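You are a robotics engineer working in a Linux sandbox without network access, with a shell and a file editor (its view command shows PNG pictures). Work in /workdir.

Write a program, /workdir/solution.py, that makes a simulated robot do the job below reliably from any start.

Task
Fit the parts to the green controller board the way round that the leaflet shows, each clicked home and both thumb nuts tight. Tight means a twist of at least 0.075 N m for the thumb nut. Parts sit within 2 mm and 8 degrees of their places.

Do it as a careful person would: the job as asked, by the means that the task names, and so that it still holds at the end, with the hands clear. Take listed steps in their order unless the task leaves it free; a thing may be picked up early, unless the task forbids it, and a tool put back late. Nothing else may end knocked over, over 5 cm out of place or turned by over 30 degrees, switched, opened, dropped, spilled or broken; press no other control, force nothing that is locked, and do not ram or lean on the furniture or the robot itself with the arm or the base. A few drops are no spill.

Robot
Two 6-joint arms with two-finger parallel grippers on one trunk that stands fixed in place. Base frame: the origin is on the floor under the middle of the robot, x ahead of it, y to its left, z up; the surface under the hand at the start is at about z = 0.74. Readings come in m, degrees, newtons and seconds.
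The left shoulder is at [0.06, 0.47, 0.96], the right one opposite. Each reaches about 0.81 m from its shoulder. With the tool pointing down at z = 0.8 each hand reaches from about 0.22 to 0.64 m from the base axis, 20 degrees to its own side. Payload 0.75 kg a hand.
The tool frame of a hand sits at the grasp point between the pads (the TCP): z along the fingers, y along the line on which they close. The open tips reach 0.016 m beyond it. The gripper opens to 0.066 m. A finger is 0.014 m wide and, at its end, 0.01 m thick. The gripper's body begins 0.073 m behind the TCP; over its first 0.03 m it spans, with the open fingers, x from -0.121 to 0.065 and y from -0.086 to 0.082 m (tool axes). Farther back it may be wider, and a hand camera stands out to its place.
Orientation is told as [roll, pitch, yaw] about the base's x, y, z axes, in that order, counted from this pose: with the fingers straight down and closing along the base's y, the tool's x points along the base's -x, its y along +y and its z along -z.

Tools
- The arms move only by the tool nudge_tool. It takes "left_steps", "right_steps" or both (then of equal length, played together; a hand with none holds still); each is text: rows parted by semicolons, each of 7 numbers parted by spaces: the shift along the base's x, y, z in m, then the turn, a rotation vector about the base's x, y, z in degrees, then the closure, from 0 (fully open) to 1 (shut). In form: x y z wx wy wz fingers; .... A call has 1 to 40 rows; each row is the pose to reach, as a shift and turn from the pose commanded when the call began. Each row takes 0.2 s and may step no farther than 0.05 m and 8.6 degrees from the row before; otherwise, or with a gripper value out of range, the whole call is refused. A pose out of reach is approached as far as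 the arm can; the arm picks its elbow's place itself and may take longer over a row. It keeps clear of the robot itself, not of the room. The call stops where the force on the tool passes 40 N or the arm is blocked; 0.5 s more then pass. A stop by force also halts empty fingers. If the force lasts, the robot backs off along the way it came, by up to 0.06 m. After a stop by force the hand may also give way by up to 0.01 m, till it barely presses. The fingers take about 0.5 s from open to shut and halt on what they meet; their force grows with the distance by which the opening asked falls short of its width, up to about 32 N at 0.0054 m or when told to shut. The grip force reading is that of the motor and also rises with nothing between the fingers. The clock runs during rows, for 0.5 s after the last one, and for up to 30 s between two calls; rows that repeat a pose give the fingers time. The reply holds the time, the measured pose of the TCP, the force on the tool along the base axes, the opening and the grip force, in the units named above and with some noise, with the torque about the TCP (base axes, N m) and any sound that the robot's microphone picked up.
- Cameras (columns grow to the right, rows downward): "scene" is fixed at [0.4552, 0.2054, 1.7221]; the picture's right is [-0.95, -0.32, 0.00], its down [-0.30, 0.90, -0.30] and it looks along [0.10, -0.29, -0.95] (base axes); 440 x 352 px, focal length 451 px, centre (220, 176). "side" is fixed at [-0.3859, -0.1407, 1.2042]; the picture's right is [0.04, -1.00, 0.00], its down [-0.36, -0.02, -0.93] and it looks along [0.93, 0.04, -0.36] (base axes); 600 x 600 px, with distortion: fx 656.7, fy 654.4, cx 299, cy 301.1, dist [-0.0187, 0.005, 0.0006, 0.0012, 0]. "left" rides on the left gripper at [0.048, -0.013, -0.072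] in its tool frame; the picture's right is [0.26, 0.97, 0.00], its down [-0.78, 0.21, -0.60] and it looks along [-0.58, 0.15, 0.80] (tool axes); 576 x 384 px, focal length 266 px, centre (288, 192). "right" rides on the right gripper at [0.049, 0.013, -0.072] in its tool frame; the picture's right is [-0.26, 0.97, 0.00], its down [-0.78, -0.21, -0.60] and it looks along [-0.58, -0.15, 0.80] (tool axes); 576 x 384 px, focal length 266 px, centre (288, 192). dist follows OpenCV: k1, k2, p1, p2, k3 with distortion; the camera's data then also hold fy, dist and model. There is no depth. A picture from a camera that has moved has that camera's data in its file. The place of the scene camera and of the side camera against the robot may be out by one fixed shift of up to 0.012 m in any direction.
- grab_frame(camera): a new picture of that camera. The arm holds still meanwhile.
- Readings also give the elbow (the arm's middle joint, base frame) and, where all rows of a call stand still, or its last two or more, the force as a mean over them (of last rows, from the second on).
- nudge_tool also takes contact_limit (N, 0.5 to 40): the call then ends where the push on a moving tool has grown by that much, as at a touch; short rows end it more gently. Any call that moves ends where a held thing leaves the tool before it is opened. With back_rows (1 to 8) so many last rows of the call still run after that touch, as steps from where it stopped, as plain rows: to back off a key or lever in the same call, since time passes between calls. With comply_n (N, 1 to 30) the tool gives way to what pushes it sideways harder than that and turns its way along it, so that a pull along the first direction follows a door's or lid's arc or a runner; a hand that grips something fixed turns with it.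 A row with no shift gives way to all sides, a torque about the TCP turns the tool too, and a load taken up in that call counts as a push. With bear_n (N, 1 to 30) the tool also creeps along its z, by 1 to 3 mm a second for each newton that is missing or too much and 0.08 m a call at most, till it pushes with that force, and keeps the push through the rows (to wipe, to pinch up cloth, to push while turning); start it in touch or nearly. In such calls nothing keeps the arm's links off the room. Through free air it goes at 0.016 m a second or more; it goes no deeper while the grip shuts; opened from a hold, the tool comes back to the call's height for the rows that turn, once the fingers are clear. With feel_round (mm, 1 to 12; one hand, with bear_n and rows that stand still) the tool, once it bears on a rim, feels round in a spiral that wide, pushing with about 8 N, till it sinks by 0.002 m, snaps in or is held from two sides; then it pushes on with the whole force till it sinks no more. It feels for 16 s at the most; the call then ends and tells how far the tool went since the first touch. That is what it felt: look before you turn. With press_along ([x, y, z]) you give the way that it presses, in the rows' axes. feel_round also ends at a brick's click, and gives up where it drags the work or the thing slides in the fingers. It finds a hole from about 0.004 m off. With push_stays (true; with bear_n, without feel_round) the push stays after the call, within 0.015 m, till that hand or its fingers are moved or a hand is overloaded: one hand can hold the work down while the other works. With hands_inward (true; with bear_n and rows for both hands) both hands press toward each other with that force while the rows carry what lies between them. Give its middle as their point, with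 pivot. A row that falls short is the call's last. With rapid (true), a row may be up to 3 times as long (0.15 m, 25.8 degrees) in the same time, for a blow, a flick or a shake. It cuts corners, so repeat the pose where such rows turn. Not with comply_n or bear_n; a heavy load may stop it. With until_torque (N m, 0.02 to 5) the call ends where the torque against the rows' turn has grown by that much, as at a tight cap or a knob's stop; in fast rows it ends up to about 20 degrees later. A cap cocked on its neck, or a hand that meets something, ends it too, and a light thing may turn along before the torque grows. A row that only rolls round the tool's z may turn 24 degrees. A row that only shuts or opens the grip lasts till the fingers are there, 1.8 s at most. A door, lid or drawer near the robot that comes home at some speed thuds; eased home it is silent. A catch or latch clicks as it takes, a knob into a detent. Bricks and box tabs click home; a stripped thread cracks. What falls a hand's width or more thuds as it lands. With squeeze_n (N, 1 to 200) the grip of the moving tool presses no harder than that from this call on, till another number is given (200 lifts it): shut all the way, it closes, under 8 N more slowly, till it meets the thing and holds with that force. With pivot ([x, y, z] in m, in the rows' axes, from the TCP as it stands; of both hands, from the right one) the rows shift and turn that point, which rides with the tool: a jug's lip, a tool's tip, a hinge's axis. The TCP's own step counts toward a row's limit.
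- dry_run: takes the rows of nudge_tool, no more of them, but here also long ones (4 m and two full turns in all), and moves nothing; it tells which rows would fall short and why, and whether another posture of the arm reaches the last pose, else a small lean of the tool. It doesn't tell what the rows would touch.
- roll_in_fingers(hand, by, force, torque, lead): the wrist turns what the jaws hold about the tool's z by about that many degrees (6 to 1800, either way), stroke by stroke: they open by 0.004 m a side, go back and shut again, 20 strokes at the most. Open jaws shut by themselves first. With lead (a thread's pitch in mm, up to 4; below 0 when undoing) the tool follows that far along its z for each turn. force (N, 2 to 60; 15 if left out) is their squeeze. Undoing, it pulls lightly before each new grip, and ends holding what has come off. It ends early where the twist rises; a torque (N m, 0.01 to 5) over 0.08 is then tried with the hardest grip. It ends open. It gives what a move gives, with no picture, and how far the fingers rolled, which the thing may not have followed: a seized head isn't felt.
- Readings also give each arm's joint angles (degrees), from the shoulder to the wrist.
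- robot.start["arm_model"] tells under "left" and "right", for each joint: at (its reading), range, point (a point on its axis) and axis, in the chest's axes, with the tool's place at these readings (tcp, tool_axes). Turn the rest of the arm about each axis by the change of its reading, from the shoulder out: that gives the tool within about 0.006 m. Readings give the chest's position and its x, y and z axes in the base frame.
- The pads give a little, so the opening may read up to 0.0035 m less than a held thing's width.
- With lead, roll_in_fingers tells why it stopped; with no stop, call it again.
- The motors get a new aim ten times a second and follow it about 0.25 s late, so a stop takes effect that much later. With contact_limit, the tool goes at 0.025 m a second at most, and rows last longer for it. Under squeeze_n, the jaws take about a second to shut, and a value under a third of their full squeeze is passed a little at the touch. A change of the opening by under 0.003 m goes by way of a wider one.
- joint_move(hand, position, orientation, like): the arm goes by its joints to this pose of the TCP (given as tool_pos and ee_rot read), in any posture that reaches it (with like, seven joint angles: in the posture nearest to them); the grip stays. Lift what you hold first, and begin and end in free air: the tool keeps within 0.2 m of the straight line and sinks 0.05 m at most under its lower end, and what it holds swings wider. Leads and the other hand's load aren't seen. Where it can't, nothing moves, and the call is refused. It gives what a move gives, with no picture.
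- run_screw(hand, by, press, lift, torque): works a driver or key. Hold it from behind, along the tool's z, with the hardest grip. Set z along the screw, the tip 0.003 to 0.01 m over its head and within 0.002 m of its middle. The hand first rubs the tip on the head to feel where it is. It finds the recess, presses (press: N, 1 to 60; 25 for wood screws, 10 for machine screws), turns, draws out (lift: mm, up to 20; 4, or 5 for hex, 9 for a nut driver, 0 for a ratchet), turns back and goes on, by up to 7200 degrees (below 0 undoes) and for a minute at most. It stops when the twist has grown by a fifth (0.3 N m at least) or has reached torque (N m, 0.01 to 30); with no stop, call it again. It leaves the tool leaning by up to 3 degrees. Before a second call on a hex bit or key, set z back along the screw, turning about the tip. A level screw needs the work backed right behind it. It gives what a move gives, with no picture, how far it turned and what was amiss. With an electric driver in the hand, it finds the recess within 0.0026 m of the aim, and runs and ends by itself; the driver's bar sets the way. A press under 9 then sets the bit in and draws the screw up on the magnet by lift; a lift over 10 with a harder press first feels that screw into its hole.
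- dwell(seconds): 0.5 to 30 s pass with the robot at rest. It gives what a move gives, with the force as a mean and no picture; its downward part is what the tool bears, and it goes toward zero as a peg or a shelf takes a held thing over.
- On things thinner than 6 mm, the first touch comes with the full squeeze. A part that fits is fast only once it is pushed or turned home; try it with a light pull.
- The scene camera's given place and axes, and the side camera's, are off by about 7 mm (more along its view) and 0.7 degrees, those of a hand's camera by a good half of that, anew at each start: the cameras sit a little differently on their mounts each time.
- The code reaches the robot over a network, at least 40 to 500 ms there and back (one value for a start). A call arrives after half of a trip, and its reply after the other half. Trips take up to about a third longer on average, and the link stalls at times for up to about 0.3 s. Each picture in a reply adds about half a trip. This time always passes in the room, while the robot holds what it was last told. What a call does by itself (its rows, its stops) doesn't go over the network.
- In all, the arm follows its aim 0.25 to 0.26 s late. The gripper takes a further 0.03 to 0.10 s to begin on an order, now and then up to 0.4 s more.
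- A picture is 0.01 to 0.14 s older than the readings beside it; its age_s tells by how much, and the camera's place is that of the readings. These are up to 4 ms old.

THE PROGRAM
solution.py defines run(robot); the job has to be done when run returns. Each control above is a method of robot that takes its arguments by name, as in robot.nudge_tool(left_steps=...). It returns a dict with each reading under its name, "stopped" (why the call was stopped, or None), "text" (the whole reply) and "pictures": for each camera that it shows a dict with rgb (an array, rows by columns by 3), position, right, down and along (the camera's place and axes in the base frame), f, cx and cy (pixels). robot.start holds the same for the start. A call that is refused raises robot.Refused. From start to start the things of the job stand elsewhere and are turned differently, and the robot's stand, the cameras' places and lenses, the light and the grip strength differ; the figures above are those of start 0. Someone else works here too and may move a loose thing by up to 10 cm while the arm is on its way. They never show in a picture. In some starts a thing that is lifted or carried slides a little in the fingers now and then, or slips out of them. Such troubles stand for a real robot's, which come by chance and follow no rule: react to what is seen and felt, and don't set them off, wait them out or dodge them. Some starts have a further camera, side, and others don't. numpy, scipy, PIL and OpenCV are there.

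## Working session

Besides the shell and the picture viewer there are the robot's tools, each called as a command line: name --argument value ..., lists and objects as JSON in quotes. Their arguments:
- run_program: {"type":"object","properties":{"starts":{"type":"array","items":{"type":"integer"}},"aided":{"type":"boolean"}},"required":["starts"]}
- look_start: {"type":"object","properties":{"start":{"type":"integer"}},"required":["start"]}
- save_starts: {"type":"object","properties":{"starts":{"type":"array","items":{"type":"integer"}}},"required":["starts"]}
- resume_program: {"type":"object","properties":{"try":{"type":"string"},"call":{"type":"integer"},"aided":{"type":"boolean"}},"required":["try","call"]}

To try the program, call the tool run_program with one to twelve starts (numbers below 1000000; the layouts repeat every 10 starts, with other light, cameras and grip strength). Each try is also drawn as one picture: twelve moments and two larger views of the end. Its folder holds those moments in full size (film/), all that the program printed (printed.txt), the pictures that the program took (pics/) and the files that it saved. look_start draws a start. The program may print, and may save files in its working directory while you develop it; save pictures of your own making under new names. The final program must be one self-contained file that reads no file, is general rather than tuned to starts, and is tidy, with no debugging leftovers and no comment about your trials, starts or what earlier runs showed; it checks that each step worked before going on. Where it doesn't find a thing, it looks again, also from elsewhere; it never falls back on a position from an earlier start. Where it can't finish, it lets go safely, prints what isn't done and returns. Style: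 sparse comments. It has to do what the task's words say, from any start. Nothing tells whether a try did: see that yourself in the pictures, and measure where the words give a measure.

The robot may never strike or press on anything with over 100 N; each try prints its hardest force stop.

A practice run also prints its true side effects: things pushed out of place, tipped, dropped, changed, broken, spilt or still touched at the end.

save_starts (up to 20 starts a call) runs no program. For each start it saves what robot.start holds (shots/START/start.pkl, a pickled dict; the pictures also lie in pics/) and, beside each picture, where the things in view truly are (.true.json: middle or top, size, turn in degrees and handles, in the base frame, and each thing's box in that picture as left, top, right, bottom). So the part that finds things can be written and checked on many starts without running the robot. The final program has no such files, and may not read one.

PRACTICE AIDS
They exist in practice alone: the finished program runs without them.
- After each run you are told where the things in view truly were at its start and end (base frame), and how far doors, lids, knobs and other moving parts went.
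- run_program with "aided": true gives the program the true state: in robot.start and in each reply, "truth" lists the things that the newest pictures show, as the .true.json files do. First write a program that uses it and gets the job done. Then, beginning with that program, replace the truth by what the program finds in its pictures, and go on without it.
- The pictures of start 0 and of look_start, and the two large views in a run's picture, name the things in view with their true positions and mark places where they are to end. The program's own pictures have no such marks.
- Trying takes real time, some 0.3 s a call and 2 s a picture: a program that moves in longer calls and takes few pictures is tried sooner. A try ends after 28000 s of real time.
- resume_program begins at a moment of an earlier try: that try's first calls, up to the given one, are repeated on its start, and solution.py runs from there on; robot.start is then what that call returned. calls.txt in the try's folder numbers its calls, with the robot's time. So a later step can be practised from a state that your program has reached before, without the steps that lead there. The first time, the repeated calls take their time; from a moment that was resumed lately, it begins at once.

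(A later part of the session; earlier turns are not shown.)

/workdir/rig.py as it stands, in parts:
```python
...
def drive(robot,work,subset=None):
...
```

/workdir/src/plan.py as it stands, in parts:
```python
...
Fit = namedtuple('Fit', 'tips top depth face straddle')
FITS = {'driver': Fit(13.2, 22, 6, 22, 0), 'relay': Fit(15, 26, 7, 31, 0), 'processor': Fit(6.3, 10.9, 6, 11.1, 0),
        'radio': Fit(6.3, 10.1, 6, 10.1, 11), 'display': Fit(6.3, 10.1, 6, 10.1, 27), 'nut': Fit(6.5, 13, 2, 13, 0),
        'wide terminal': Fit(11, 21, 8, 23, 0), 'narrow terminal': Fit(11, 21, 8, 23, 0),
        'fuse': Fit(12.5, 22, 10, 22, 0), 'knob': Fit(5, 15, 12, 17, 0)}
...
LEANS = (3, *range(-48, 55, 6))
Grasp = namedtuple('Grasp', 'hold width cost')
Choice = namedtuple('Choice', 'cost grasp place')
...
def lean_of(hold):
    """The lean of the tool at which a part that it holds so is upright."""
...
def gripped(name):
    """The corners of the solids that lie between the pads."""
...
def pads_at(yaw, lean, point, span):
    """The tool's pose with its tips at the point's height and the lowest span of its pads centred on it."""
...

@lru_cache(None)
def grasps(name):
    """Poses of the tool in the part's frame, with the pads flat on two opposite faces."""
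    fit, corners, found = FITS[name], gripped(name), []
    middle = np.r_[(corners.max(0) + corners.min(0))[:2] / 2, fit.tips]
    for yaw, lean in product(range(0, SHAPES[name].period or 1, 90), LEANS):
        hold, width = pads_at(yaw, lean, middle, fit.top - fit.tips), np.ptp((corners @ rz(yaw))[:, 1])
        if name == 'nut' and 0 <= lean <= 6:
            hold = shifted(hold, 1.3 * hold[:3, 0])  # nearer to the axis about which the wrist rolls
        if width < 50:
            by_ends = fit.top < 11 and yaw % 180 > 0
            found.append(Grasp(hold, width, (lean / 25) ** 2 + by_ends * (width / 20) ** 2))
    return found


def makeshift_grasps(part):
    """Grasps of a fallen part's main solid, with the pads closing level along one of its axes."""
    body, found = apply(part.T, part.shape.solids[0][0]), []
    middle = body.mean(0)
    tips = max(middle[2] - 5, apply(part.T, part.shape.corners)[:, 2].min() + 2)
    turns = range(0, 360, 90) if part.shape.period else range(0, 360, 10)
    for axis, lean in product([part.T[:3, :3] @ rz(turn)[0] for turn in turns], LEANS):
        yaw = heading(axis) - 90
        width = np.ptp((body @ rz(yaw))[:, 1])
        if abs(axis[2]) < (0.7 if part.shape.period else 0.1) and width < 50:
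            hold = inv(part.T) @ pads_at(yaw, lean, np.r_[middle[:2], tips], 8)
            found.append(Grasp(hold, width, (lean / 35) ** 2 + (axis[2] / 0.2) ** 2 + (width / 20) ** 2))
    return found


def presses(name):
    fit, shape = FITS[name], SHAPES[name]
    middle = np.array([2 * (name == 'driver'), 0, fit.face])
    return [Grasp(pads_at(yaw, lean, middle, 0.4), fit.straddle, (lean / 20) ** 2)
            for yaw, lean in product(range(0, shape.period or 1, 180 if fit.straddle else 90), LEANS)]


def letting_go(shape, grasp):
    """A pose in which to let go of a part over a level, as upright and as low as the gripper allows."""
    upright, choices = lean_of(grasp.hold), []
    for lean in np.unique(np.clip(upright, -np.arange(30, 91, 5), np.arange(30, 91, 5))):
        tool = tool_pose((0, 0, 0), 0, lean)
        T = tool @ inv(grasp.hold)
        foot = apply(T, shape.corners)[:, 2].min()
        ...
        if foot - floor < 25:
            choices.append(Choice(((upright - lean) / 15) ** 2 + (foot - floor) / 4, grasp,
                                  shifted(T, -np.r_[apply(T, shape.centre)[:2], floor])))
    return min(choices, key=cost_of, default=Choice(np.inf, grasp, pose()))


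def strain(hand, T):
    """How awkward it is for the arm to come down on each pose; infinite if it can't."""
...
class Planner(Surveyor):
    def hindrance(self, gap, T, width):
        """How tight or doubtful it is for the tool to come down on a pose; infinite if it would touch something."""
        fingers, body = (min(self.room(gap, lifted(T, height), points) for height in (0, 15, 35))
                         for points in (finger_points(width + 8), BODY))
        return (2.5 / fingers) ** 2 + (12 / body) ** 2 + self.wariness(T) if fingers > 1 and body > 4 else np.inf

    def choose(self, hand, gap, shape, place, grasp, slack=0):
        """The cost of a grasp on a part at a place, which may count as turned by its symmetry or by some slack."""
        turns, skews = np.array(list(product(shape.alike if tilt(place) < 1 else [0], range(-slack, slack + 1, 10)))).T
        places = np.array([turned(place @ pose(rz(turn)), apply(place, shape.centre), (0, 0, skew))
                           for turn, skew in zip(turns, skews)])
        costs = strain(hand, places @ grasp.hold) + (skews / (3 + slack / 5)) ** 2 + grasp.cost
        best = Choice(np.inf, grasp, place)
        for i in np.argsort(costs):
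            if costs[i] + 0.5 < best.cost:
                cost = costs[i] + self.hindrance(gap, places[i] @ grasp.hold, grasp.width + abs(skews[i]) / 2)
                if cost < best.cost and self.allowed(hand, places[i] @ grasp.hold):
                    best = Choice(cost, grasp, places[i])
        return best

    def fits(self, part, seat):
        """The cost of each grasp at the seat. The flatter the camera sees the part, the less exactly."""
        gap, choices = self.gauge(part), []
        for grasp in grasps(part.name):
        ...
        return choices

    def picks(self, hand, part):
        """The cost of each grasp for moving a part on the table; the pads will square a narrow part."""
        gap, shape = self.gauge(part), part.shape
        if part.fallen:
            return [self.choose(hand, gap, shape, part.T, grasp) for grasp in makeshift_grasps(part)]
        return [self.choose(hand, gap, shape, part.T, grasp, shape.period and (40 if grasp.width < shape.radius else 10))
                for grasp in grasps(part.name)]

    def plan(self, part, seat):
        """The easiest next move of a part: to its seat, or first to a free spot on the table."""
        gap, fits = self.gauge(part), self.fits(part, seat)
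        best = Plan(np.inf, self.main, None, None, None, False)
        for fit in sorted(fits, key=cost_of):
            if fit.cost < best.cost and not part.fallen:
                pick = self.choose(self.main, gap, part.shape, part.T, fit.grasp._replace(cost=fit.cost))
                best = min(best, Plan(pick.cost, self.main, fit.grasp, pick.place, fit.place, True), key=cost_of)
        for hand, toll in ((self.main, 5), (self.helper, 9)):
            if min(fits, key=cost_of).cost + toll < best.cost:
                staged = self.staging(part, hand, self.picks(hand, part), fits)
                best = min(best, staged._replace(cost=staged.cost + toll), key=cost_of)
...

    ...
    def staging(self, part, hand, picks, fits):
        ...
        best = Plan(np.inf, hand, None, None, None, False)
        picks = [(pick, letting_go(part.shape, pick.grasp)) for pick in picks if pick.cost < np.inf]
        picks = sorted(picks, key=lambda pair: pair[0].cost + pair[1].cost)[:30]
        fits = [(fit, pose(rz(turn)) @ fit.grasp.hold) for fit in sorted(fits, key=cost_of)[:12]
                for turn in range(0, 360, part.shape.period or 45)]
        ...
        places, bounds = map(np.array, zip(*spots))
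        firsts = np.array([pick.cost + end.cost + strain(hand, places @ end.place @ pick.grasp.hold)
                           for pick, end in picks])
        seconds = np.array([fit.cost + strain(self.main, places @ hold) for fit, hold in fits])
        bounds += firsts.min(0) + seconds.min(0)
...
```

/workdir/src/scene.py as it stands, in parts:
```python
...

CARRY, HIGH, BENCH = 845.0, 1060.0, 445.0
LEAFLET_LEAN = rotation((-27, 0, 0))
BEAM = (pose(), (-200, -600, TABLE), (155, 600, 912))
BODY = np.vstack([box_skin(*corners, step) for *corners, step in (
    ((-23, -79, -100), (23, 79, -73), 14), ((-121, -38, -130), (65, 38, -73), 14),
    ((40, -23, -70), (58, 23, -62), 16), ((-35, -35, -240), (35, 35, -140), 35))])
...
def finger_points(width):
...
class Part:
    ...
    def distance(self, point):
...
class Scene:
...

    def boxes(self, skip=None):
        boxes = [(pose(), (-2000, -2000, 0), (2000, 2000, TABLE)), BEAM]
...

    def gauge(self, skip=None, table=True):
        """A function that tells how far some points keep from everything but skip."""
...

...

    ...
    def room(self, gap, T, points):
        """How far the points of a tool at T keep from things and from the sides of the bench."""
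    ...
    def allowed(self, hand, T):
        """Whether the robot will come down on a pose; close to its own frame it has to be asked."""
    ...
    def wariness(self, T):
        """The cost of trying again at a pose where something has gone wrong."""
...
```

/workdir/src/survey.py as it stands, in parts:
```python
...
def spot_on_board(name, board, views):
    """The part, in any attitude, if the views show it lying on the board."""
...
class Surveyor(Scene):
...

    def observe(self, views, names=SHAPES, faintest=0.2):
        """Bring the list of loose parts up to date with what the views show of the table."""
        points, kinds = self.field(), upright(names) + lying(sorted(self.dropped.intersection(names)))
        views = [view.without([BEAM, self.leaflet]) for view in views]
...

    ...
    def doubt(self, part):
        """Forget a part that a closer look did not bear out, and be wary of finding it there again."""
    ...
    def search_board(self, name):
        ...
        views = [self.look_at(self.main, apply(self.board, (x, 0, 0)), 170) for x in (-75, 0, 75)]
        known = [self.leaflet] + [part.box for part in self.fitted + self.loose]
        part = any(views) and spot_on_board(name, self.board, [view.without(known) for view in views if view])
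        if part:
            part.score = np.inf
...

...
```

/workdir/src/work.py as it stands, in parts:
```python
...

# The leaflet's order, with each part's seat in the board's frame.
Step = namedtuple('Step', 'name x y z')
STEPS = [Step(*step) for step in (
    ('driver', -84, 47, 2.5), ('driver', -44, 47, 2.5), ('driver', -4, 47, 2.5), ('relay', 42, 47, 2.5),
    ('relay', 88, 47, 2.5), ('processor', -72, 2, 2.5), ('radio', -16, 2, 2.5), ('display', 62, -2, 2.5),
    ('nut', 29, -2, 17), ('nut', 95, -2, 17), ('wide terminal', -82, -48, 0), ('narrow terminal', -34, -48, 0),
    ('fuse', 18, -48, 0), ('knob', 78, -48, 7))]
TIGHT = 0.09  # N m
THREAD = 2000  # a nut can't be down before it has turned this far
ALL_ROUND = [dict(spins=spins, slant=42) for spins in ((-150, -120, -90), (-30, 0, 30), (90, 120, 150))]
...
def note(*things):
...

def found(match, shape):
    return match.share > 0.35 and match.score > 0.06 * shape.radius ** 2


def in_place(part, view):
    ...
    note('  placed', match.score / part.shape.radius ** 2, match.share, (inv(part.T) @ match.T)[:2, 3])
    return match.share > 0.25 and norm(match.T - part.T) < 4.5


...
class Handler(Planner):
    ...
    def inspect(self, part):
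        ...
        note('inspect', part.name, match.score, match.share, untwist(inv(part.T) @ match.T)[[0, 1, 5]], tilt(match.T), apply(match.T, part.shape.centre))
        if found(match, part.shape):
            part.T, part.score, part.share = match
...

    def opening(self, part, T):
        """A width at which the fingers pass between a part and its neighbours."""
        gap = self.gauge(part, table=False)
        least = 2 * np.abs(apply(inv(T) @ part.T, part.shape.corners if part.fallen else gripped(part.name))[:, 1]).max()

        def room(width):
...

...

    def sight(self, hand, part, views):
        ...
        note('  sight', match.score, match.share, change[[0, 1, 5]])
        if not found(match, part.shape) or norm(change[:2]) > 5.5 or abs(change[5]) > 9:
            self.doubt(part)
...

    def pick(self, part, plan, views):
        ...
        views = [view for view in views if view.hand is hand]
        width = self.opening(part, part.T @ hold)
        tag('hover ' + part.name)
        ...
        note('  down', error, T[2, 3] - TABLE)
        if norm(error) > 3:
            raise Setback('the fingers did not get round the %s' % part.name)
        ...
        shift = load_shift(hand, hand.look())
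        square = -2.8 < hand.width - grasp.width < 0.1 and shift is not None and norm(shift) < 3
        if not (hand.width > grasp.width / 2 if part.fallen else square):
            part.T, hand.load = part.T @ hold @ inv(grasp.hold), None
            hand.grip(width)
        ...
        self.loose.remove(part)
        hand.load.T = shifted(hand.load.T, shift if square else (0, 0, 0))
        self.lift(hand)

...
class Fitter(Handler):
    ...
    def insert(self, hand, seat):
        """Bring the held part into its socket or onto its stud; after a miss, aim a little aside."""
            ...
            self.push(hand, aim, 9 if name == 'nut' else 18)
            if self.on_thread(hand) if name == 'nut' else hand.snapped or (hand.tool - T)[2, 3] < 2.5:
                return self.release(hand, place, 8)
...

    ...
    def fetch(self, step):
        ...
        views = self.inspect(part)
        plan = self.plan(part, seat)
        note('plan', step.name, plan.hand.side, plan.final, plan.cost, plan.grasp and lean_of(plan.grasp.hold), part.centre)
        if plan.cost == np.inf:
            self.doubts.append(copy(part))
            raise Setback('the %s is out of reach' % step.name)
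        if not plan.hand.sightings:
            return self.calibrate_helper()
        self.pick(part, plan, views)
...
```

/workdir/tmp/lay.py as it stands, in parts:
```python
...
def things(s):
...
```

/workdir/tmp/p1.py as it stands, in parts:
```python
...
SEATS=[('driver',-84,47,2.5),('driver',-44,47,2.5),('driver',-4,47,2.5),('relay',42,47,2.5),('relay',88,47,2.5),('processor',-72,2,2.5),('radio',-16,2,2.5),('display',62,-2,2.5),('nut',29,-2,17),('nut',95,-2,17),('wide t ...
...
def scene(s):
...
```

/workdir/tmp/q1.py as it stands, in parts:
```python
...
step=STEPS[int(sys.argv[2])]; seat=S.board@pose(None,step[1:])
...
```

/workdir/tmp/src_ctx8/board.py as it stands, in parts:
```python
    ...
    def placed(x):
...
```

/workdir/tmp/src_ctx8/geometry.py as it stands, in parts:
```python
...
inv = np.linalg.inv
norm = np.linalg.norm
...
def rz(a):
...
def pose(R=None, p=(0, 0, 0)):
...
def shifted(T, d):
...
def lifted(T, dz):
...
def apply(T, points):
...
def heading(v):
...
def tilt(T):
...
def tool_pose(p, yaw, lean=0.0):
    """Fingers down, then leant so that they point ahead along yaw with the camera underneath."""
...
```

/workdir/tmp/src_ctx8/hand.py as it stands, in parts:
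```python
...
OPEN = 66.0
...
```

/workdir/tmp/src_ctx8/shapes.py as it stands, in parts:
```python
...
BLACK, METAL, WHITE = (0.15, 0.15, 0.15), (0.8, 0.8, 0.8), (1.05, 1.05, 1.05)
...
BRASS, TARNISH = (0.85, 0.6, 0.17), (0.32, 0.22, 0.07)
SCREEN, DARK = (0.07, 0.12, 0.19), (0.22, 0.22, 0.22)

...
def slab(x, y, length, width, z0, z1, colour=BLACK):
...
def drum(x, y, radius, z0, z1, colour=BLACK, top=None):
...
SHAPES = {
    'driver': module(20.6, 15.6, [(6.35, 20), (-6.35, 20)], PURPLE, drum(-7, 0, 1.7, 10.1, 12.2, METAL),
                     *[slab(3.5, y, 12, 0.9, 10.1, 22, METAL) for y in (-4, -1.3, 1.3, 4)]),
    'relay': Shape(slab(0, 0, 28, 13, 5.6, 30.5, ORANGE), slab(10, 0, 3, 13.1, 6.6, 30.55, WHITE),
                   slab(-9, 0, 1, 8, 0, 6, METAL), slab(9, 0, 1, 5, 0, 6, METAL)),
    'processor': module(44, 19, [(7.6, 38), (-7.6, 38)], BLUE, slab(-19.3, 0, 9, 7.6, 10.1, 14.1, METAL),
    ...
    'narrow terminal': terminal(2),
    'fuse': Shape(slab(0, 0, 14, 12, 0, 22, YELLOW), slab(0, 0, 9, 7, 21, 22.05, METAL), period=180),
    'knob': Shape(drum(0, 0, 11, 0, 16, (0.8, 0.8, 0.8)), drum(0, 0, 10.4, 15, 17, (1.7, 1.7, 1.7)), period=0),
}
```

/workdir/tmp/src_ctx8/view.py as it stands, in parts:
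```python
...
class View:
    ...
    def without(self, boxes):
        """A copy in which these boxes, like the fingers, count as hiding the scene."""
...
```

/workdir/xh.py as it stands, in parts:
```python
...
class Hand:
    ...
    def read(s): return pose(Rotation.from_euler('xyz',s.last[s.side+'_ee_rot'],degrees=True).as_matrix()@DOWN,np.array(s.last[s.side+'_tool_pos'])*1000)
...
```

```bash
cd /workdir; cp -r src tmp/src_ctx9; python - <<'E'
import re
def sub(f,a,b):
    s=open('src/'+f).read(); assert s.count(a)==1,(f,a,s.count(a)); open('src/'+f,'w').write(s.replace(a,b))
def between(f,a,b,new):
    s=open('src/'+f).read(); i=s.index(a); j=s.index(b,i); open('src/'+f,'w').write(s[:i]+new+s[j:])
# plan
sub('plan.py',"'display': Fit(6.3, 10.1, 6, 10.1, 27)","'display': Fit(4.2, 10.1, 6, 10.1, 27)")
between('plan.py','@lru_cache(None)\ndef grasps','def presses','''@lru_cache(None)
def grasps(name):
    """Poses of the tool in the part's frame, with the pads flat on two opposite faces."""
    fit, corners, found = FITS[name], gripped(name), []
    middle = (corners.max(0) + corners.min(0))[:2] / 2
    for yaw, lean in product(range(0, SHAPES[name].period or 1, 90), LEANS):
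        by_ends = fit.top < 11 and yaw % 180 > 0
        tips = 4.2 if by_ends else fit.tips  # at a card's ends no socket is in the fingers' way
        hold, width = pads_at(yaw, lean, np.r_[middle, tips], fit.top - tips), np.ptp((corners @ rz(yaw))[:, 1])
        if name == 'nut' and 0 <= lean <= 6:
            hold = shifted(hold, 1.3 * hold[:3, 0])  # nearer to the axis about which the wrist rolls
        if width < 50:
            found.append(Grasp(hold, width, (lean / 25) ** 2 + by_ends * (width / 20) ** 2))
    return found


def makeshift_grasps(part):
    """Ways to take a part up by its main solid, however it lies; also askew, for the pads will square it."""
    shape, choices = part.shape, []
    body, corners = apply(part.T, shape.solids[0][0]), apply(part.T, shape.corners)
    middle = body.mean(0)
    tips = max(middle[2] - 5.5, corners[:, 2].min() + 3)
    for turn in range(0, 360, 90 if shape.period else 10):
        axis = part.T[:3, :3] @ rz(turn)[0]
        yaw = heading(axis) - 90
        length, width, _ = 2 * np.abs((corners - middle) @ rz(yaw)).max(0)
        if abs(axis[2]) > (0.7 if shape.period else 0.1) or width > 52:
            continue
        most = max(heading((width, length)) - 20, 25) if shape.period else 1
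        for lean, higher, aside in product(range(-48, 55, 3), (0, 2.5), (0, -7, 7) if length > 35 else (0,)):
            point = np.r_[middle[:2], tips + higher] + rz(yaw)[:, 0] * aside
            grasp = Grasp(inv(part.T) @ pads_at(yaw, lean, point, 8), width, 0)
            cost = (lean / 30) ** 2 + (axis[2] / 0.2) ** 2 + (width / 25) ** 2 + higher / 2 + abs(aside) / 3
            cost += letting_go(shape, grasp).cost
            for skew in range(-45, 46, 5):
                spread = (width + 16 * abs(np.sin(np.radians(skew)))) / np.cos(np.radians(skew))
                if abs(skew) <= most and spread < OPEN - 6 and cost < np.inf:
                    place = shifted(pose(rz(skew)) @ shifted(part.T, -point), point)
                    choices.append(Choice(cost + 8 * (skew / most) ** 2, grasp._replace(width=spread), place))
    return choices


''')
sub('plan.py',"((upright - lean) / 15) ** 2","((upright - lean) / 6) ** 2")
between('plan.py','    def hindrance','    def fits','''    def hindrance(self, gap, T, width):
        """How tight or doubtful it is for the tool to come down on a pose; infinite if it would touch something."""
        fingers = body = np.inf
        for U in (T, lifted(T, 15), lifted(T, 35)):
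            fingers = min(fingers, self.room(gap, U, finger_points(min(round(width) + 8, OPEN))))
            body = min(body, self.room(gap, U, BODY))
            if fingers < 1 or body < 4:
                return np.inf
        return (2.5 / fingers) ** 2 + (12 / body) ** 2 + self.wariness(T)

    def choose(self, hand, gap, shape, place, grasp):
        """The cost of a grasp on an upright part at a place, which may count as turned by its symmetry."""
        places = np.array([place @ pose(rz(turn)) for turn in shape.alike])
        costs = strain(hand, places @ grasp.hold) + grasp.cost
        best = Choice(np.inf, grasp, place)
        for i in np.argsort(costs):
            if costs[i] + 0.5 < best.cost:
                cost = costs[i] + self.hindrance(gap, places[i] @ grasp.hold, grasp.width)
                if cost < best.cost and self.allowed(hand, places[i] @ grasp.hold):
                    best = Choice(cost, grasp, places[i])
        return best

''')
between('plan.py','    def picks','    def plan(','''    def picks(self, hand, part):
        """The easiest few ways, unlike each other, for a hand to take up a part that is only to be moved."""
        gap, choices, best = self.gauge(part), makeshift_grasps(part), []
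        if not choices:
            return best
        tools = np.array([choice.place @ choice.grasp.hold for choice in choices])
        costs, checked = strain(hand, tools) + [choice.cost for choice in choices], set()
        while len(best) < 8 and costs.min() < (best[0].cost + 8 if best else np.inf):
            i = costs.argmin()
            if i not in checked:
                checked.add(i)
                costs[i] += self.hindrance(gap, tools[i], choices[i].grasp.width)
                continue
            if self.allowed(hand, tools[i]):
                best.append(choices[i]._replace(cost=costs[i]))
            costs[norm((tools - tools[i])[:, :3, :3], axis=(1, 2)) < 0.3] = np.inf
        return best

''')
sub('plan.py','''        picks = [(pick, letting_go(part.shape, pick.grasp)) for pick in picks if pick.cost < np.inf]
        picks = sorted(picks, key=lambda pair: pair[0].cost + pair[1].cost)[:30]
''','''        picks = [(pick, letting_go(part.shape, pick.grasp)) for pick in picks]
''')
sub('plan.py','''        firsts = np.array([pick.cost + end.cost + strain(hand, places @ end.place @ pick.grasp.hold)
                           for pick, end in picks])
''','''        firsts = np.array([max(pick.cost, end.cost) + strain(hand, places @ end.place @ pick.grasp.hold)
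                           for pick, end in picks])
''')
# work
between('work.py',"# The leaflet's order","TIGHT =","")
sub('work.py',"THREAD = 2000","THREAD = 1750")
sub('work.py','''def found(match, shape):
    return match.share > 0.35 and match.score > 0.06 * shape.radius ** 2
''','''def found(match, shape, share):
    return match.share > share and match.score > 0.04 * shape.radius ** 2
''')
sub('work.py',"if found(match, part.shape):","if found(match, part.shape, 0.35):")
sub('work.py',"if not found(match, part.shape) or","if not found(match, part.shape, 0.28) or")
sub('work.py',"norm(match.T - part.T) < 4.5","norm(match.T - part.T) < (4.5 if part.name == 'nut' else 2.4)")
sub('work.py','''    def opening(self, part, T):
        """A width at which the fingers pass between a part and its neighbours."""
        gap = self.gauge(part, table=False)
        least = 2 * np.abs(apply(inv(T) @ part.T, part.shape.corners if part.fallen else gripped(part.name))[:, 1]).max()
''','''    def opening(self, part, T, least):
        """A width at which the fingers pass between a part and its neighbours."""
        gap = self.gauge(part, table=False)
''')
sub('work.py',"self.opening(part, part.T @ hold)","self.opening(part, part.T @ hold, grasp.width)")
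sub('work.py',"if norm(error) > 3:","if norm(error) > (3 if plan.final else 5):")
sub('work.py','''        square = -2.8 < hand.width - grasp.width < 0.1 and shift is not None and norm(shift) < 3
        if not (hand.width > grasp.width / 2 if part.fallen else square):
''','''        seen = shift is not None and norm(shift) < 3
        if not (seen and -2.8 < hand.width - grasp.width < 0.1 if plan.final else hand.width > 6):
''')
sub('work.py',"shift if square else (0, 0, 0)","shift if seen else (0, 0, 0)")
sub('work.py',"(hand.tool - T)[2, 3] < 2.5","(hand.tool - T)[2, 3] < 3.7")
sub('work.py','''        plan = self.plan(part, seat)
        note('plan',''','''        plan = self.plan(part, seat)
        if plan.cost == np.inf:
            for other in self.loose:
                if other is not part and other.share < 0.5 and other.distance(part.centre) < 120:
                    self.doubt(other)
            plan = self.plan(part, seat)
        note('plan',''')
# scene
sub('scene.py','''CARRY, HIGH, BENCH''','''# The leaflet's order, with each part's seat in the board's frame.
Step = namedtuple('Step', 'name x y z')
STEPS = [Step(*step) for step in (
    ('driver', -84, 47, 2.5), ('driver', -44, 47, 2.5), ('driver', -4, 47, 2.5), ('relay', 42, 47, 2.5),
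    ('relay', 88, 47, 2.5), ('processor', -72, 2, 2.5), ('radio', -16, 2, 2.5), ('display', 62, -2, 2.5),
    ('nut', 29, -2, 17), ('nut', 95, -2, 17), ('wide terminal', -82, -48, 0), ('narrow terminal', -34, -48, 0),
    ('fuse', 18, -48, 0), ('knob', 78, -48, 7))]
POSTS = [(step.x, step.y) for step in STEPS if step.name in ('nut', 'knob')]
CARRY, HIGH, BENCH''')
between('scene.py','    def boxes(self','    def gauge','''    def things(self, skip=None):
        """Boxes round all that stands on the table or the board."""
        posts = [(self.board, (x - 3.5, y - 3.5, 0), (x + 3.5, y + 3.5, 19)) for x, y in POSTS]
        return [self.leaflet] + posts + [part.box for part in self.loose + self.fitted if part is not skip]

    def boxes(self, skip=None):
        boxes = [(pose(), (-2000, -2000, 0), (2000, 2000, TABLE)), BEAM]
        if self.board is not None:
            boxes += [(self.board, (-120, -78, -30), (120, 78, -18)), (self.board, (-110, -68, -30), (110, 68, 2))]
            boxes += self.things(skip)
        return boxes

''')
# survey
sub('survey.py','''    def observe(self, views, names=SHAPES, faintest=0.2):
        """Bring the list of loose parts up to date with what the views show of the table."""
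''','''    def observe(self, views, names=None, faintest=0.2):
        """Bring the list of loose parts up to date with what the views show of the table."""
        names = names or sorted({step.name for step in STEPS if step not in self.placed})
''')
sub('survey.py','''        known = [self.leaflet] + [part.box for part in self.fitted + self.loose]
        part = any(views) and spot_on_board(name, self.board, [view.without(known) for view in views if view])
''','''        part = any(views) and spot_on_board(name, self.board, [view.without(self.things()) for view in views if view])
''')
sub('shapes.py',"slab(0, 0, 9, 7, 21, 22.05, METAL)","slab(0, 0, 10, 8, 21, 22.05, SMOKY)")
sub('shapes.py',"SCREEN, DARK = (0.07, 0.12, 0.19), (0.22, 0.22, 0.22)","SCREEN, DARK, SMOKY = (0.07, 0.12, 0.19), (0.22, 0.22, 0.22), (0.55, 0.52, 0.38)")
sub('shapes.py',"drum(0, 0, 10.4, 15, 17, (1.7, 1.7, 1.7)), period=0)","drum(0, 0, 10.4, 15, 17, (1.7, 1.7, 1.7)),\n                  drum(0, 0, 3, -0.05, 5), period=0)")
E
time python tmp/q1.py 031_start63 5; time python tmp/p1.py 0 1 2 3 4 5 6 7 8 9
```

```text
processor [646.09 -72.81 747.05] 759 0.77 86
relay [228.65 -36.37 755.27] 113 0.69 43
plan 20.862770338681504 right False 1.7319469451904297
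fits [(-24, 19, np.float64(3.3)), (3, 46, np.float64(6.0)), (-18, 46, np.float64(8.2)), (-12, 46, np.float64(6.5)), (-6, 46, np.float64(6.0)), (0, 46, np.float64(5.9)), (6, 46, np.float64(6.1)), (12, 46, np.float64(6.6)), (18, 46, np.float64(7.2)), (24, 46, np.float64(8.2)), (30, 46, np.float64(9.6)), (36, 46, np.float64(11.8)), (42, 46, np.float64(15.5)), (48, 46, np.float64(23.6)), (54, 46, np.float64(50.6)), (3, 19, np.float64(0.5)), (-6, 19, np.float64(4.3)), (0, 19, np.float64(0.5)), (6, 19, np.float64(0.7)), (12, 19, np.float64(1.1)), (18, 19, np.float64(1.7)), (24, 19, np.float64(2.7)), (30, 19, np.float64(5.2)), (3, 46, np.float64(6.0)), (-42, 46, np.float64(9.2)), (-36, 46, np.float64(7.8)), (-30, 46, np.float64(7.1)), (-24, 46, np.float64(6.6)), (-18, 46, np.float64(6.2)), (-12, 46, np.float64(6.0)), (-6, 46, np.float64(5.9)), (0, 46, np.float64(5.9)), (6, 46, np.float64(6.2)), (12, 46, np.float64(6.8)), (18, 46, np.float64(7.9)), (24, 46, np.float64(9.9)), (30, 46, np.float64(13.3))]
left []
right [(42, 56, np.float64(14.0)), (39, 38, np.float64(14.0))]
spots 82
0 17s dri:2.2/-24 dri:1.1/-6 R>dri:8.8/29 dri:0.7/-12 rel:0.5/-6 rel:0.9/-6 L>pro:20.5/45 @[626.  21.] pro:1.0/-6 rad:0.6/-6 dis:1.2/0 nut:0.5/0 R>nut:11.7/45 nut:0.5/0 wid:0.7/3 nar:0.5/-6 R>fus:8.8/36 fus:0.5/-6 kno:0.7/-6 5
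1 19s dri:2.1/-18 dri:2.8/12 R>dri:13.0/51 dri:1.4/-12 rel:0.5/-6 rel:1.0/-6 pro:1.0/-6 R>rad:15.0/36 rad:0.9/3 dis:1.0/-6 nut:0.5/0 R>nut:11.4/45 nut:0.5/0 L>wid:11.0/14 wid:1.6/3 nar:0.5/-6 fus:0.4/-6 kno:0.7/-6 5
2 30s dri:0.9/-12 dri:5.7/29 R>dri:13.0/39 dri:0.5/-6 rel:0.5/-6 rel:0.6/-6 L>pro:14.2/29 pro:0.9/6 rad:0.7/-6 dis:1.1/-6 R>nut:8.5/24 nut:0.5/0 R>nut:10.2/39 nut:0.5/0 wid:0.9/3 nar:0.5/-6 fus:2.3/-29 kno:0.8/0 18
3 12s dri:0.7/-6 dri:2.8/-24 L>dri:11.5/0 dri:0.5/-6 rel:0.7/0 rel:8.6/-29 R>pro:21.5/42 @[651. -75.] pro:0.9/-6 rad:1.1/-6 dis:0.9/-6 nut:0.5/0 nut:0.8/0 wid:0.7/0 nar:0.5/-6 fus:0.5/-6 kno:1.4/-18 71
4 5s dri:0.6/-6 dri:0.6/-6 dri:0.7/-6 rel:1.0/-12 L>rel:11.2/42 rel:1.2/-18 pro:0.8/-6 rad:0.7/-6 dis:1.1/0 nut:0.6/0 nut:1.0/3 wid:0.6/-6 nar:0.5/-6 fus:0.5/-6 kno:0.6/-6 79
5 10s dri:0.6/-6 dri:0.7/-6 dri:0.8/-6 rel:2.8/-24 L>rel:7.3/12 L>rel:7.1/9 L>rel:7.1/9 pro:0.7/-6 rad:0.8/-6 dis:1.0/0 nut:0.6/0 nut:7.1/-6 wid:0.5/-6 nar:0.4/-6 fus:0.4/-6 kno:0.6/-6 80
6 28s dri:8.4/-36 L>dri:14.2/21 dri:2.7/-24 L>dri:14.5/33 dri:1.6/-12 rel:0.6/-12 rel:0.8/-6 R>pro:12.2/9 pro:5.0/29 rad:1.4/-18 L>dis:16.3/36 dis:0.9/-6 R>nut:8.7/21 nut:0.8/3 L>nut:16.3/3 nut:1.0/3 R>wid:10.4/9 wid:4.6/29 R>nar:7.6/21 nar:1.2/-18 fus:0.8/-12 kno:0.7/-6 80
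7 8s dri:0.6/-6 dri:0.7/-6 dri:0.7/-6 rel:0.7/-6 rel:1.7/-24 pro:0.6/-6 rad:0.7/-6 dis:1.2/0 nut:0.6/0 L>nut:9.5/26 nut:1.0/3 wid:0.6/-6 nar:0.6/-6 fus:0.4/-6 kno:0.6/-6 99
8 8s dri:2.0/-24 dri:5.3/29 R>dri:13.4/42 dri:0.4/-6 rel:0.5/-6 rel:0.8/-6 R>pro:14.5/36 pro:0.9/3 L>rad:11.8/6 rad:0.7/-6 dis:1.0/-6 nut:0.5/0 nut:0.5/0 wid:0.9/-12 R>nar:9.7/42 nar:0.5/-6 fus:0.6/-6 kno:0.8/-6 99
9 10s dri:1.5/-24 dri:0.8/-12 L>dri:11.9/14 dri:0.5/-6 rel:0.5/-6 R>rel:16.1/33 rel:0.7/6 L>pro:17.1/26 pro:1.9/18 rad:0.9/-6 L>dis:13.9/21 dis:1.1/-6 nut:0.5/0 nut:0.5/0 wid:1.6/-18 nar:0.7/6 fus:0.4/-6 kno:0.8/0 102
real	0m4.455s
user	0m4.389s
sys	0m0.196s

real	2m27.326s
user	2m27.104s
sys	0m0.332s
```

```bash
cd /workdir; cat > tmp/p5.py <<'E'
import sys; sys.path.insert(0,'/workdir/tmp')
from p1 import *
S=scene(5)
for name,*p in SEATS[:5]:
    seat=S.board@pose(None,p)
    for k in range(3):
        c=[(S.plan(q,seat),q) for q in S.loose if q.name==name]
        pl,q=min(c,key=lambda c:c[0].cost)
        print(name,pl.cost,pl.final,q.centre,pl.goal[:3,3],tilt(pl.goal),heading(pl.goal[:3,0]),q.fallen)
        q.T=pl.goal
        if pl.final: S.loose.remove(q); S.placed[len(S.placed)]=q; break
print([(round(lean_of(f.grasp.hold)),round(f.grasp.width),round(f.cost,1)) for f in S.fits(q,seat) if f.cost<np.inf])
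E
python tmp/p5.py
```

```text
driver 0.6014976059148385 True [298. 375. 751.] [570.  286.8 764.5] 0.0 -90.0 False
driver 0.7267105927896329 True [383. 198. 751.] [570.  246.8 764.5] 0.0 -90.0 False
driver 0.7708873008735089 True [343. 503. 751.] [570.  206.8 764.5] 0.0 -90.0 False
relay 2.7979998945548408 True [444.   -60.   755.27] [570.  160.8 764.5] 0.0 -90.0 False
relay 7.263438199553042 False [412.    -3.   755.27] [429.    2.8 740. ] 0.0 99.99999999999999 False
relay 7.109079938478354 False [429.     2.8  755.27] [429.    2.8 740. ] 8.537736462515939e-07 99.99999999999996 False
relay 7.109079938478354 False [429.     2.8  755.27] [429.    2.8 740. ] 1.4787793334710982e-06 99.99999999999996 False
[(12, 13, np.float64(7.2)), (18, 13, np.float64(3.3)), (24, 13, np.float64(3.0)), (30, 13, np.float64(4.4)), (36, 13, np.float64(6.7)), (42, 13, np.float64(10.9)), (48, 13, np.float64(20.2)), (12, 28, np.float64(3.3)), (18, 28, np.float64(1.9)), (24, 28, np.float64(2.7)), (30, 28, np.float64(4.1)), (36, 28, np.float64(6.3)), (42, 28, np.float64(10.1)), (48, 28, np.float64(18.6)), (54, 28, np.float64(51.2)), (-30, 13, np.float64(2.8)), (-24, 13, np.float64(1.6)), (-18, 13, np.float64(2.0)), (-12, 13, np.float64(4.9)), (-48, 28, np.float64(10.8)), (-42, 28, np.float64(4.0)), (-36, 28, np.float64(2.6)), (-30, 28, np.float64(1.9)), (-24, 28, np.float64(1.3)), (-18, 28, np.float64(1.0)), (-12, 28, np.float64(1.5))]
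```

```bash
cd /workdir; python - <<'E'
def sub(f,a,b):
    s=open('src/'+f).read(); assert s.count(a)==1,(f,a,s.count(a)); open('src/'+f,'w').write(s.replace(a,b))
sub('plan.py',"        tool = tool_pose((0, 0, 0), 0, lean)\n","        tool = tool_pose((0, 0, 0), heading(grasp.hold[:3, 1]) - 90, lean)\n")
E
time python tmp/p1.py 0 1 2 3 4 5 6 7 8 9; grep -c "plan .* False" runs/031_start6*/notes.txt; grep "plan .* False" runs/031_start6[026]/notes.txt | cut -c1-120
```

```text
0 16s dri:2.2/-24 dri:1.1/-6 R>dri:8.8/29 dri:0.7/-12 rel:0.5/-6 rel:0.9/-6 L>pro:20.7/45 @[626.  21.] pro:0.9/-6 rad:0.6/-6 dis:1.2/0 nut:0.5/0 R>nut:11.7/45 nut:0.5/0 wid:0.7/3 nar:0.5/-6 R>fus:8.8/36 fus:0.5/-6 kno:0.7/-6 3
1 17s dri:2.1/-18 dri:2.8/12 R>dri:13.1/51 dri:0.8/3 rel:0.5/-6 rel:1.0/-6 pro:1.0/-6 R>rad:15.1/36 rad:0.7/3 dis:1.0/-6 nut:0.5/0 R>nut:11.4/45 nut:0.5/0 L>wid:11.0/9 wid:0.6/3 nar:0.5/-6 fus:0.4/-6 kno:0.7/-6 3
2 27s dri:0.9/-12 dri:5.7/29 R>dri:13.1/39 dri:0.3/-6 rel:0.5/-6 rel:0.6/-6 L>pro:14.2/29 pro:0.9/6 rad:0.7/-6 dis:1.1/-6 R>nut:8.5/24 nut:0.5/0 R>nut:10.2/39 nut:0.5/0 wid:0.9/3 nar:0.5/-6 fus:2.3/-29 kno:0.8/0 15
3 10s dri:0.7/-6 dri:2.8/-24 L>dri:11.6/0 dri:0.4/-6 rel:0.7/0 rel:8.6/-29 R>pro:21.5/42 @[651. -75.] pro:0.7/0 rad:1.1/-6 dis:0.9/-6 nut:0.5/0 nut:0.8/0 wid:0.7/0 nar:0.5/-6 fus:0.5/-6 kno:1.4/-18 64
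4 4s dri:0.6/-6 dri:0.6/-6 dri:0.7/-6 rel:1.0/-12 L>rel:10.8/42 rel:1.1/-18 pro:0.8/-6 rad:0.7/-6 dis:1.1/0 nut:0.6/0 nut:1.0/3 wid:0.6/-6 nar:0.5/-6 fus:0.5/-6 kno:0.6/-6 71
5 9s dri:0.6/-6 dri:0.7/-6 dri:0.8/-6 rel:2.8/-24 L>rel:7.5/12 rel:1.4/-18 pro:0.7/-6 rad:0.8/-6 dis:1.0/0 nut:0.6/0 nut:7.1/-6 wid:0.5/-6 nar:0.4/-6 fus:0.4/-6 kno:0.6/-6 72
6 28s dri:8.4/-36 L>dri:14.2/21 dri:2.7/-24 L>dri:14.4/33 dri:1.5/-12 rel:0.6/-12 rel:0.8/-6 R>pro:12.2/9 pro:5.0/29 rad:1.4/-18 L>dis:16.3/36 dis:0.9/-6 R>nut:8.7/21 nut:0.8/3 L>nut:16.2/3 nut:1.0/3 R>wid:10.3/9 wid:3.9/-29 R>nar:7.5/21 nar:1.3/-18 fus:0.8/-12 kno:0.7/-6 74
7 8s dri:0.6/-6 dri:0.7/-6 dri:0.7/-6 rel:0.7/-6 rel:1.7/-24 pro:0.6/-6 rad:0.7/-6 dis:1.2/0 nut:0.6/0 L>nut:9.5/26 nut:1.0/3 wid:0.6/-6 nar:0.6/-6 fus:0.4/-6 kno:0.6/-6 93
8 7s dri:2.0/-24 dri:5.3/29 R>dri:13.4/42 dri:0.4/-6 rel:0.5/-6 rel:0.8/-6 R>pro:14.5/36 pro:0.9/3 L>rad:11.9/6 rad:0.6/-6 dis:1.0/-6 nut:0.5/0 nut:0.5/0 wid:0.9/-12 R>nar:9.2/42 nar:0.5/-6 fus:0.6/-6 kno:0.8/-6 93
9 9s dri:1.5/-24 dri:0.8/-12 L>dri:11.8/14 dri:0.5/-6 rel:0.5/-6 R>rel:16.1/33 rel:0.4/-6 L>pro:17.2/26 pro:1.7/-18 rad:0.9/-6 L>dis:13.9/21 dis:1.0/-6 nut:0.5/0 nut:0.5/0 wid:1.6/-18 nar:0.7/6 fus:0.4/-6 kno:0.8/0 96
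runs/031_start60/notes.txt:9
runs/031_start61/notes.txt:6
runs/031_start62/notes.txt:4
runs/031_start63/notes.txt:19
runs/031_start64/notes.txt:2
runs/031_start65/notes.txt:2
runs/031_start66/notes.txt:9
runs/031_start68/notes.txt:4
runs/031_start60/notes.txt:86 plan driver right False 7.97 30 [529.4 9.3 751.0]
runs/031_start60/notes.txt:270 plan processor left False 22 42 [623.8 21.6 747.0]
runs/031_start60/notes.txt:320 plan processor right False 43 142 [328.7 -136.1 747.2]
runs/031_start60/notes.txt:363 plan processor right False 47 143 [328.8 -135.8 747.1]
runs/031_start60/notes.txt:406 plan processor right False 52 143 [328.8 -136.1 746.9]
runs/031_start60/notes.txt:449 plan processor right False 53 158 [328.8 -135.9 747.1]
runs/031_start60/notes.txt:613 plan processor right False 10 -2.83 [566.4 -174.5 774.4]
runs/031_start60/notes.txt:938 plan nut right False 10 42 [558.1 47.9 746.6]
runs/031_start60/notes.txt:1140 plan fuse right False 8.67 36 [578.9 -9.1 751.0]
runs/031_start62/notes.txt:95 plan driver right False 12 42 [677.6 -138.2 751.0]
runs/031_start62/notes.txt:285 plan processor left False 14 30 [566.8 92.6 747.0]
runs/031_start62/notes.txt:447 plan nut right False 7.26 24 [548.3 -32.2 746.6]
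runs/031_start62/notes.txt:603 plan nut right False 9.75 36 [575.7 11.9 746.6]
runs/031_start66/notes.txt:103 plan driver left False 15 36 [643.5 134.8 751.0]
runs/031_start66/notes.txt:235 plan driver left False 12 12 [490.4 81.5 751.0]
runs/031_start66/notes.txt:362 plan processor right False 11 12 [503.8 -74.4 747.0]
runs/031_start66/notes.txt:462 plan display left False 15 36 [582.1 75.2 748.0]
runs/031_start66/notes.txt:529 plan nut right False 7.59 18 [531.4 -31.5 746.6]
runs/031_start66/notes.txt:844 plan nut left False 11 12 [520.9 125.3 746.6]
runs/031_start66/notes.txt:1016 plan wide terminal right False 9.68 12 [473.6 -27.4 751.5]
runs/031_start66/notes.txt:1048 plan wide terminal right False 9.33 -0.00 [424.9 -43.3 751.5]
runs/031_start66/notes.txt:1120 plan narrow terminal right False 7.82 24 [460.1 36.4 751.5]
real	2m16.077s
user	2m15.926s
sys	0m0.292s
```

```bash
cd /workdir; cp solution.py tmp/solution_drops.py; cat > solution.py <<'E'
import sys,os; sys.path.insert(0,'/workdir')
from rig import *
import work
def run(robot): drive(robot,work)
E
cp solution.py tmp/solution_dev.py; cat tmp/sum.py; df -h /workdir | tail -1; du -sh runs
```

```text
"""compact per-run summary"""
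import sys,glob
for d in sorted(glob.glob(f'/workdir/runs/{sys.argv[1]}*')):
    out=[]; side='?'
    for l in open(d+'/notes.txt'):
        w=l.split()
        if len(w)<2: continue
        if w[1]=='STEP': out.append('|'+w[2])
        elif w[1]=='plan' and 'False' in w: out.append('stage'+'H'*(side not in w))
        elif w[1] in('left','right') and not out: side=w[1]
        elif w[1]=='SETBACK': out.append('!%s(%s)'%(w[0],' '.join(w[2:]).replace('the ','').replace('is not where it was','gone')[:60]))
        elif w[1] in('MISS','WIDTH','NOT','LOST','ASTRAY','CRASH'): out.append(w[1]+w[0])
        elif w[1]=='SLID': out.append('s%.1f'%float(w[2]))
        elif w[1]=='press': out.append('press')
        elif w[1]=='centre': out.append('c')
        elif w[1]=='END': out.append('END %s calls %ss cpu %s'%(w[0],w[2],w[3]))
    print(d.split('/')[-1],side,' '.join(out))
/dev/vda        252G  4.1G   78G   5% /
2.5G	runs
```

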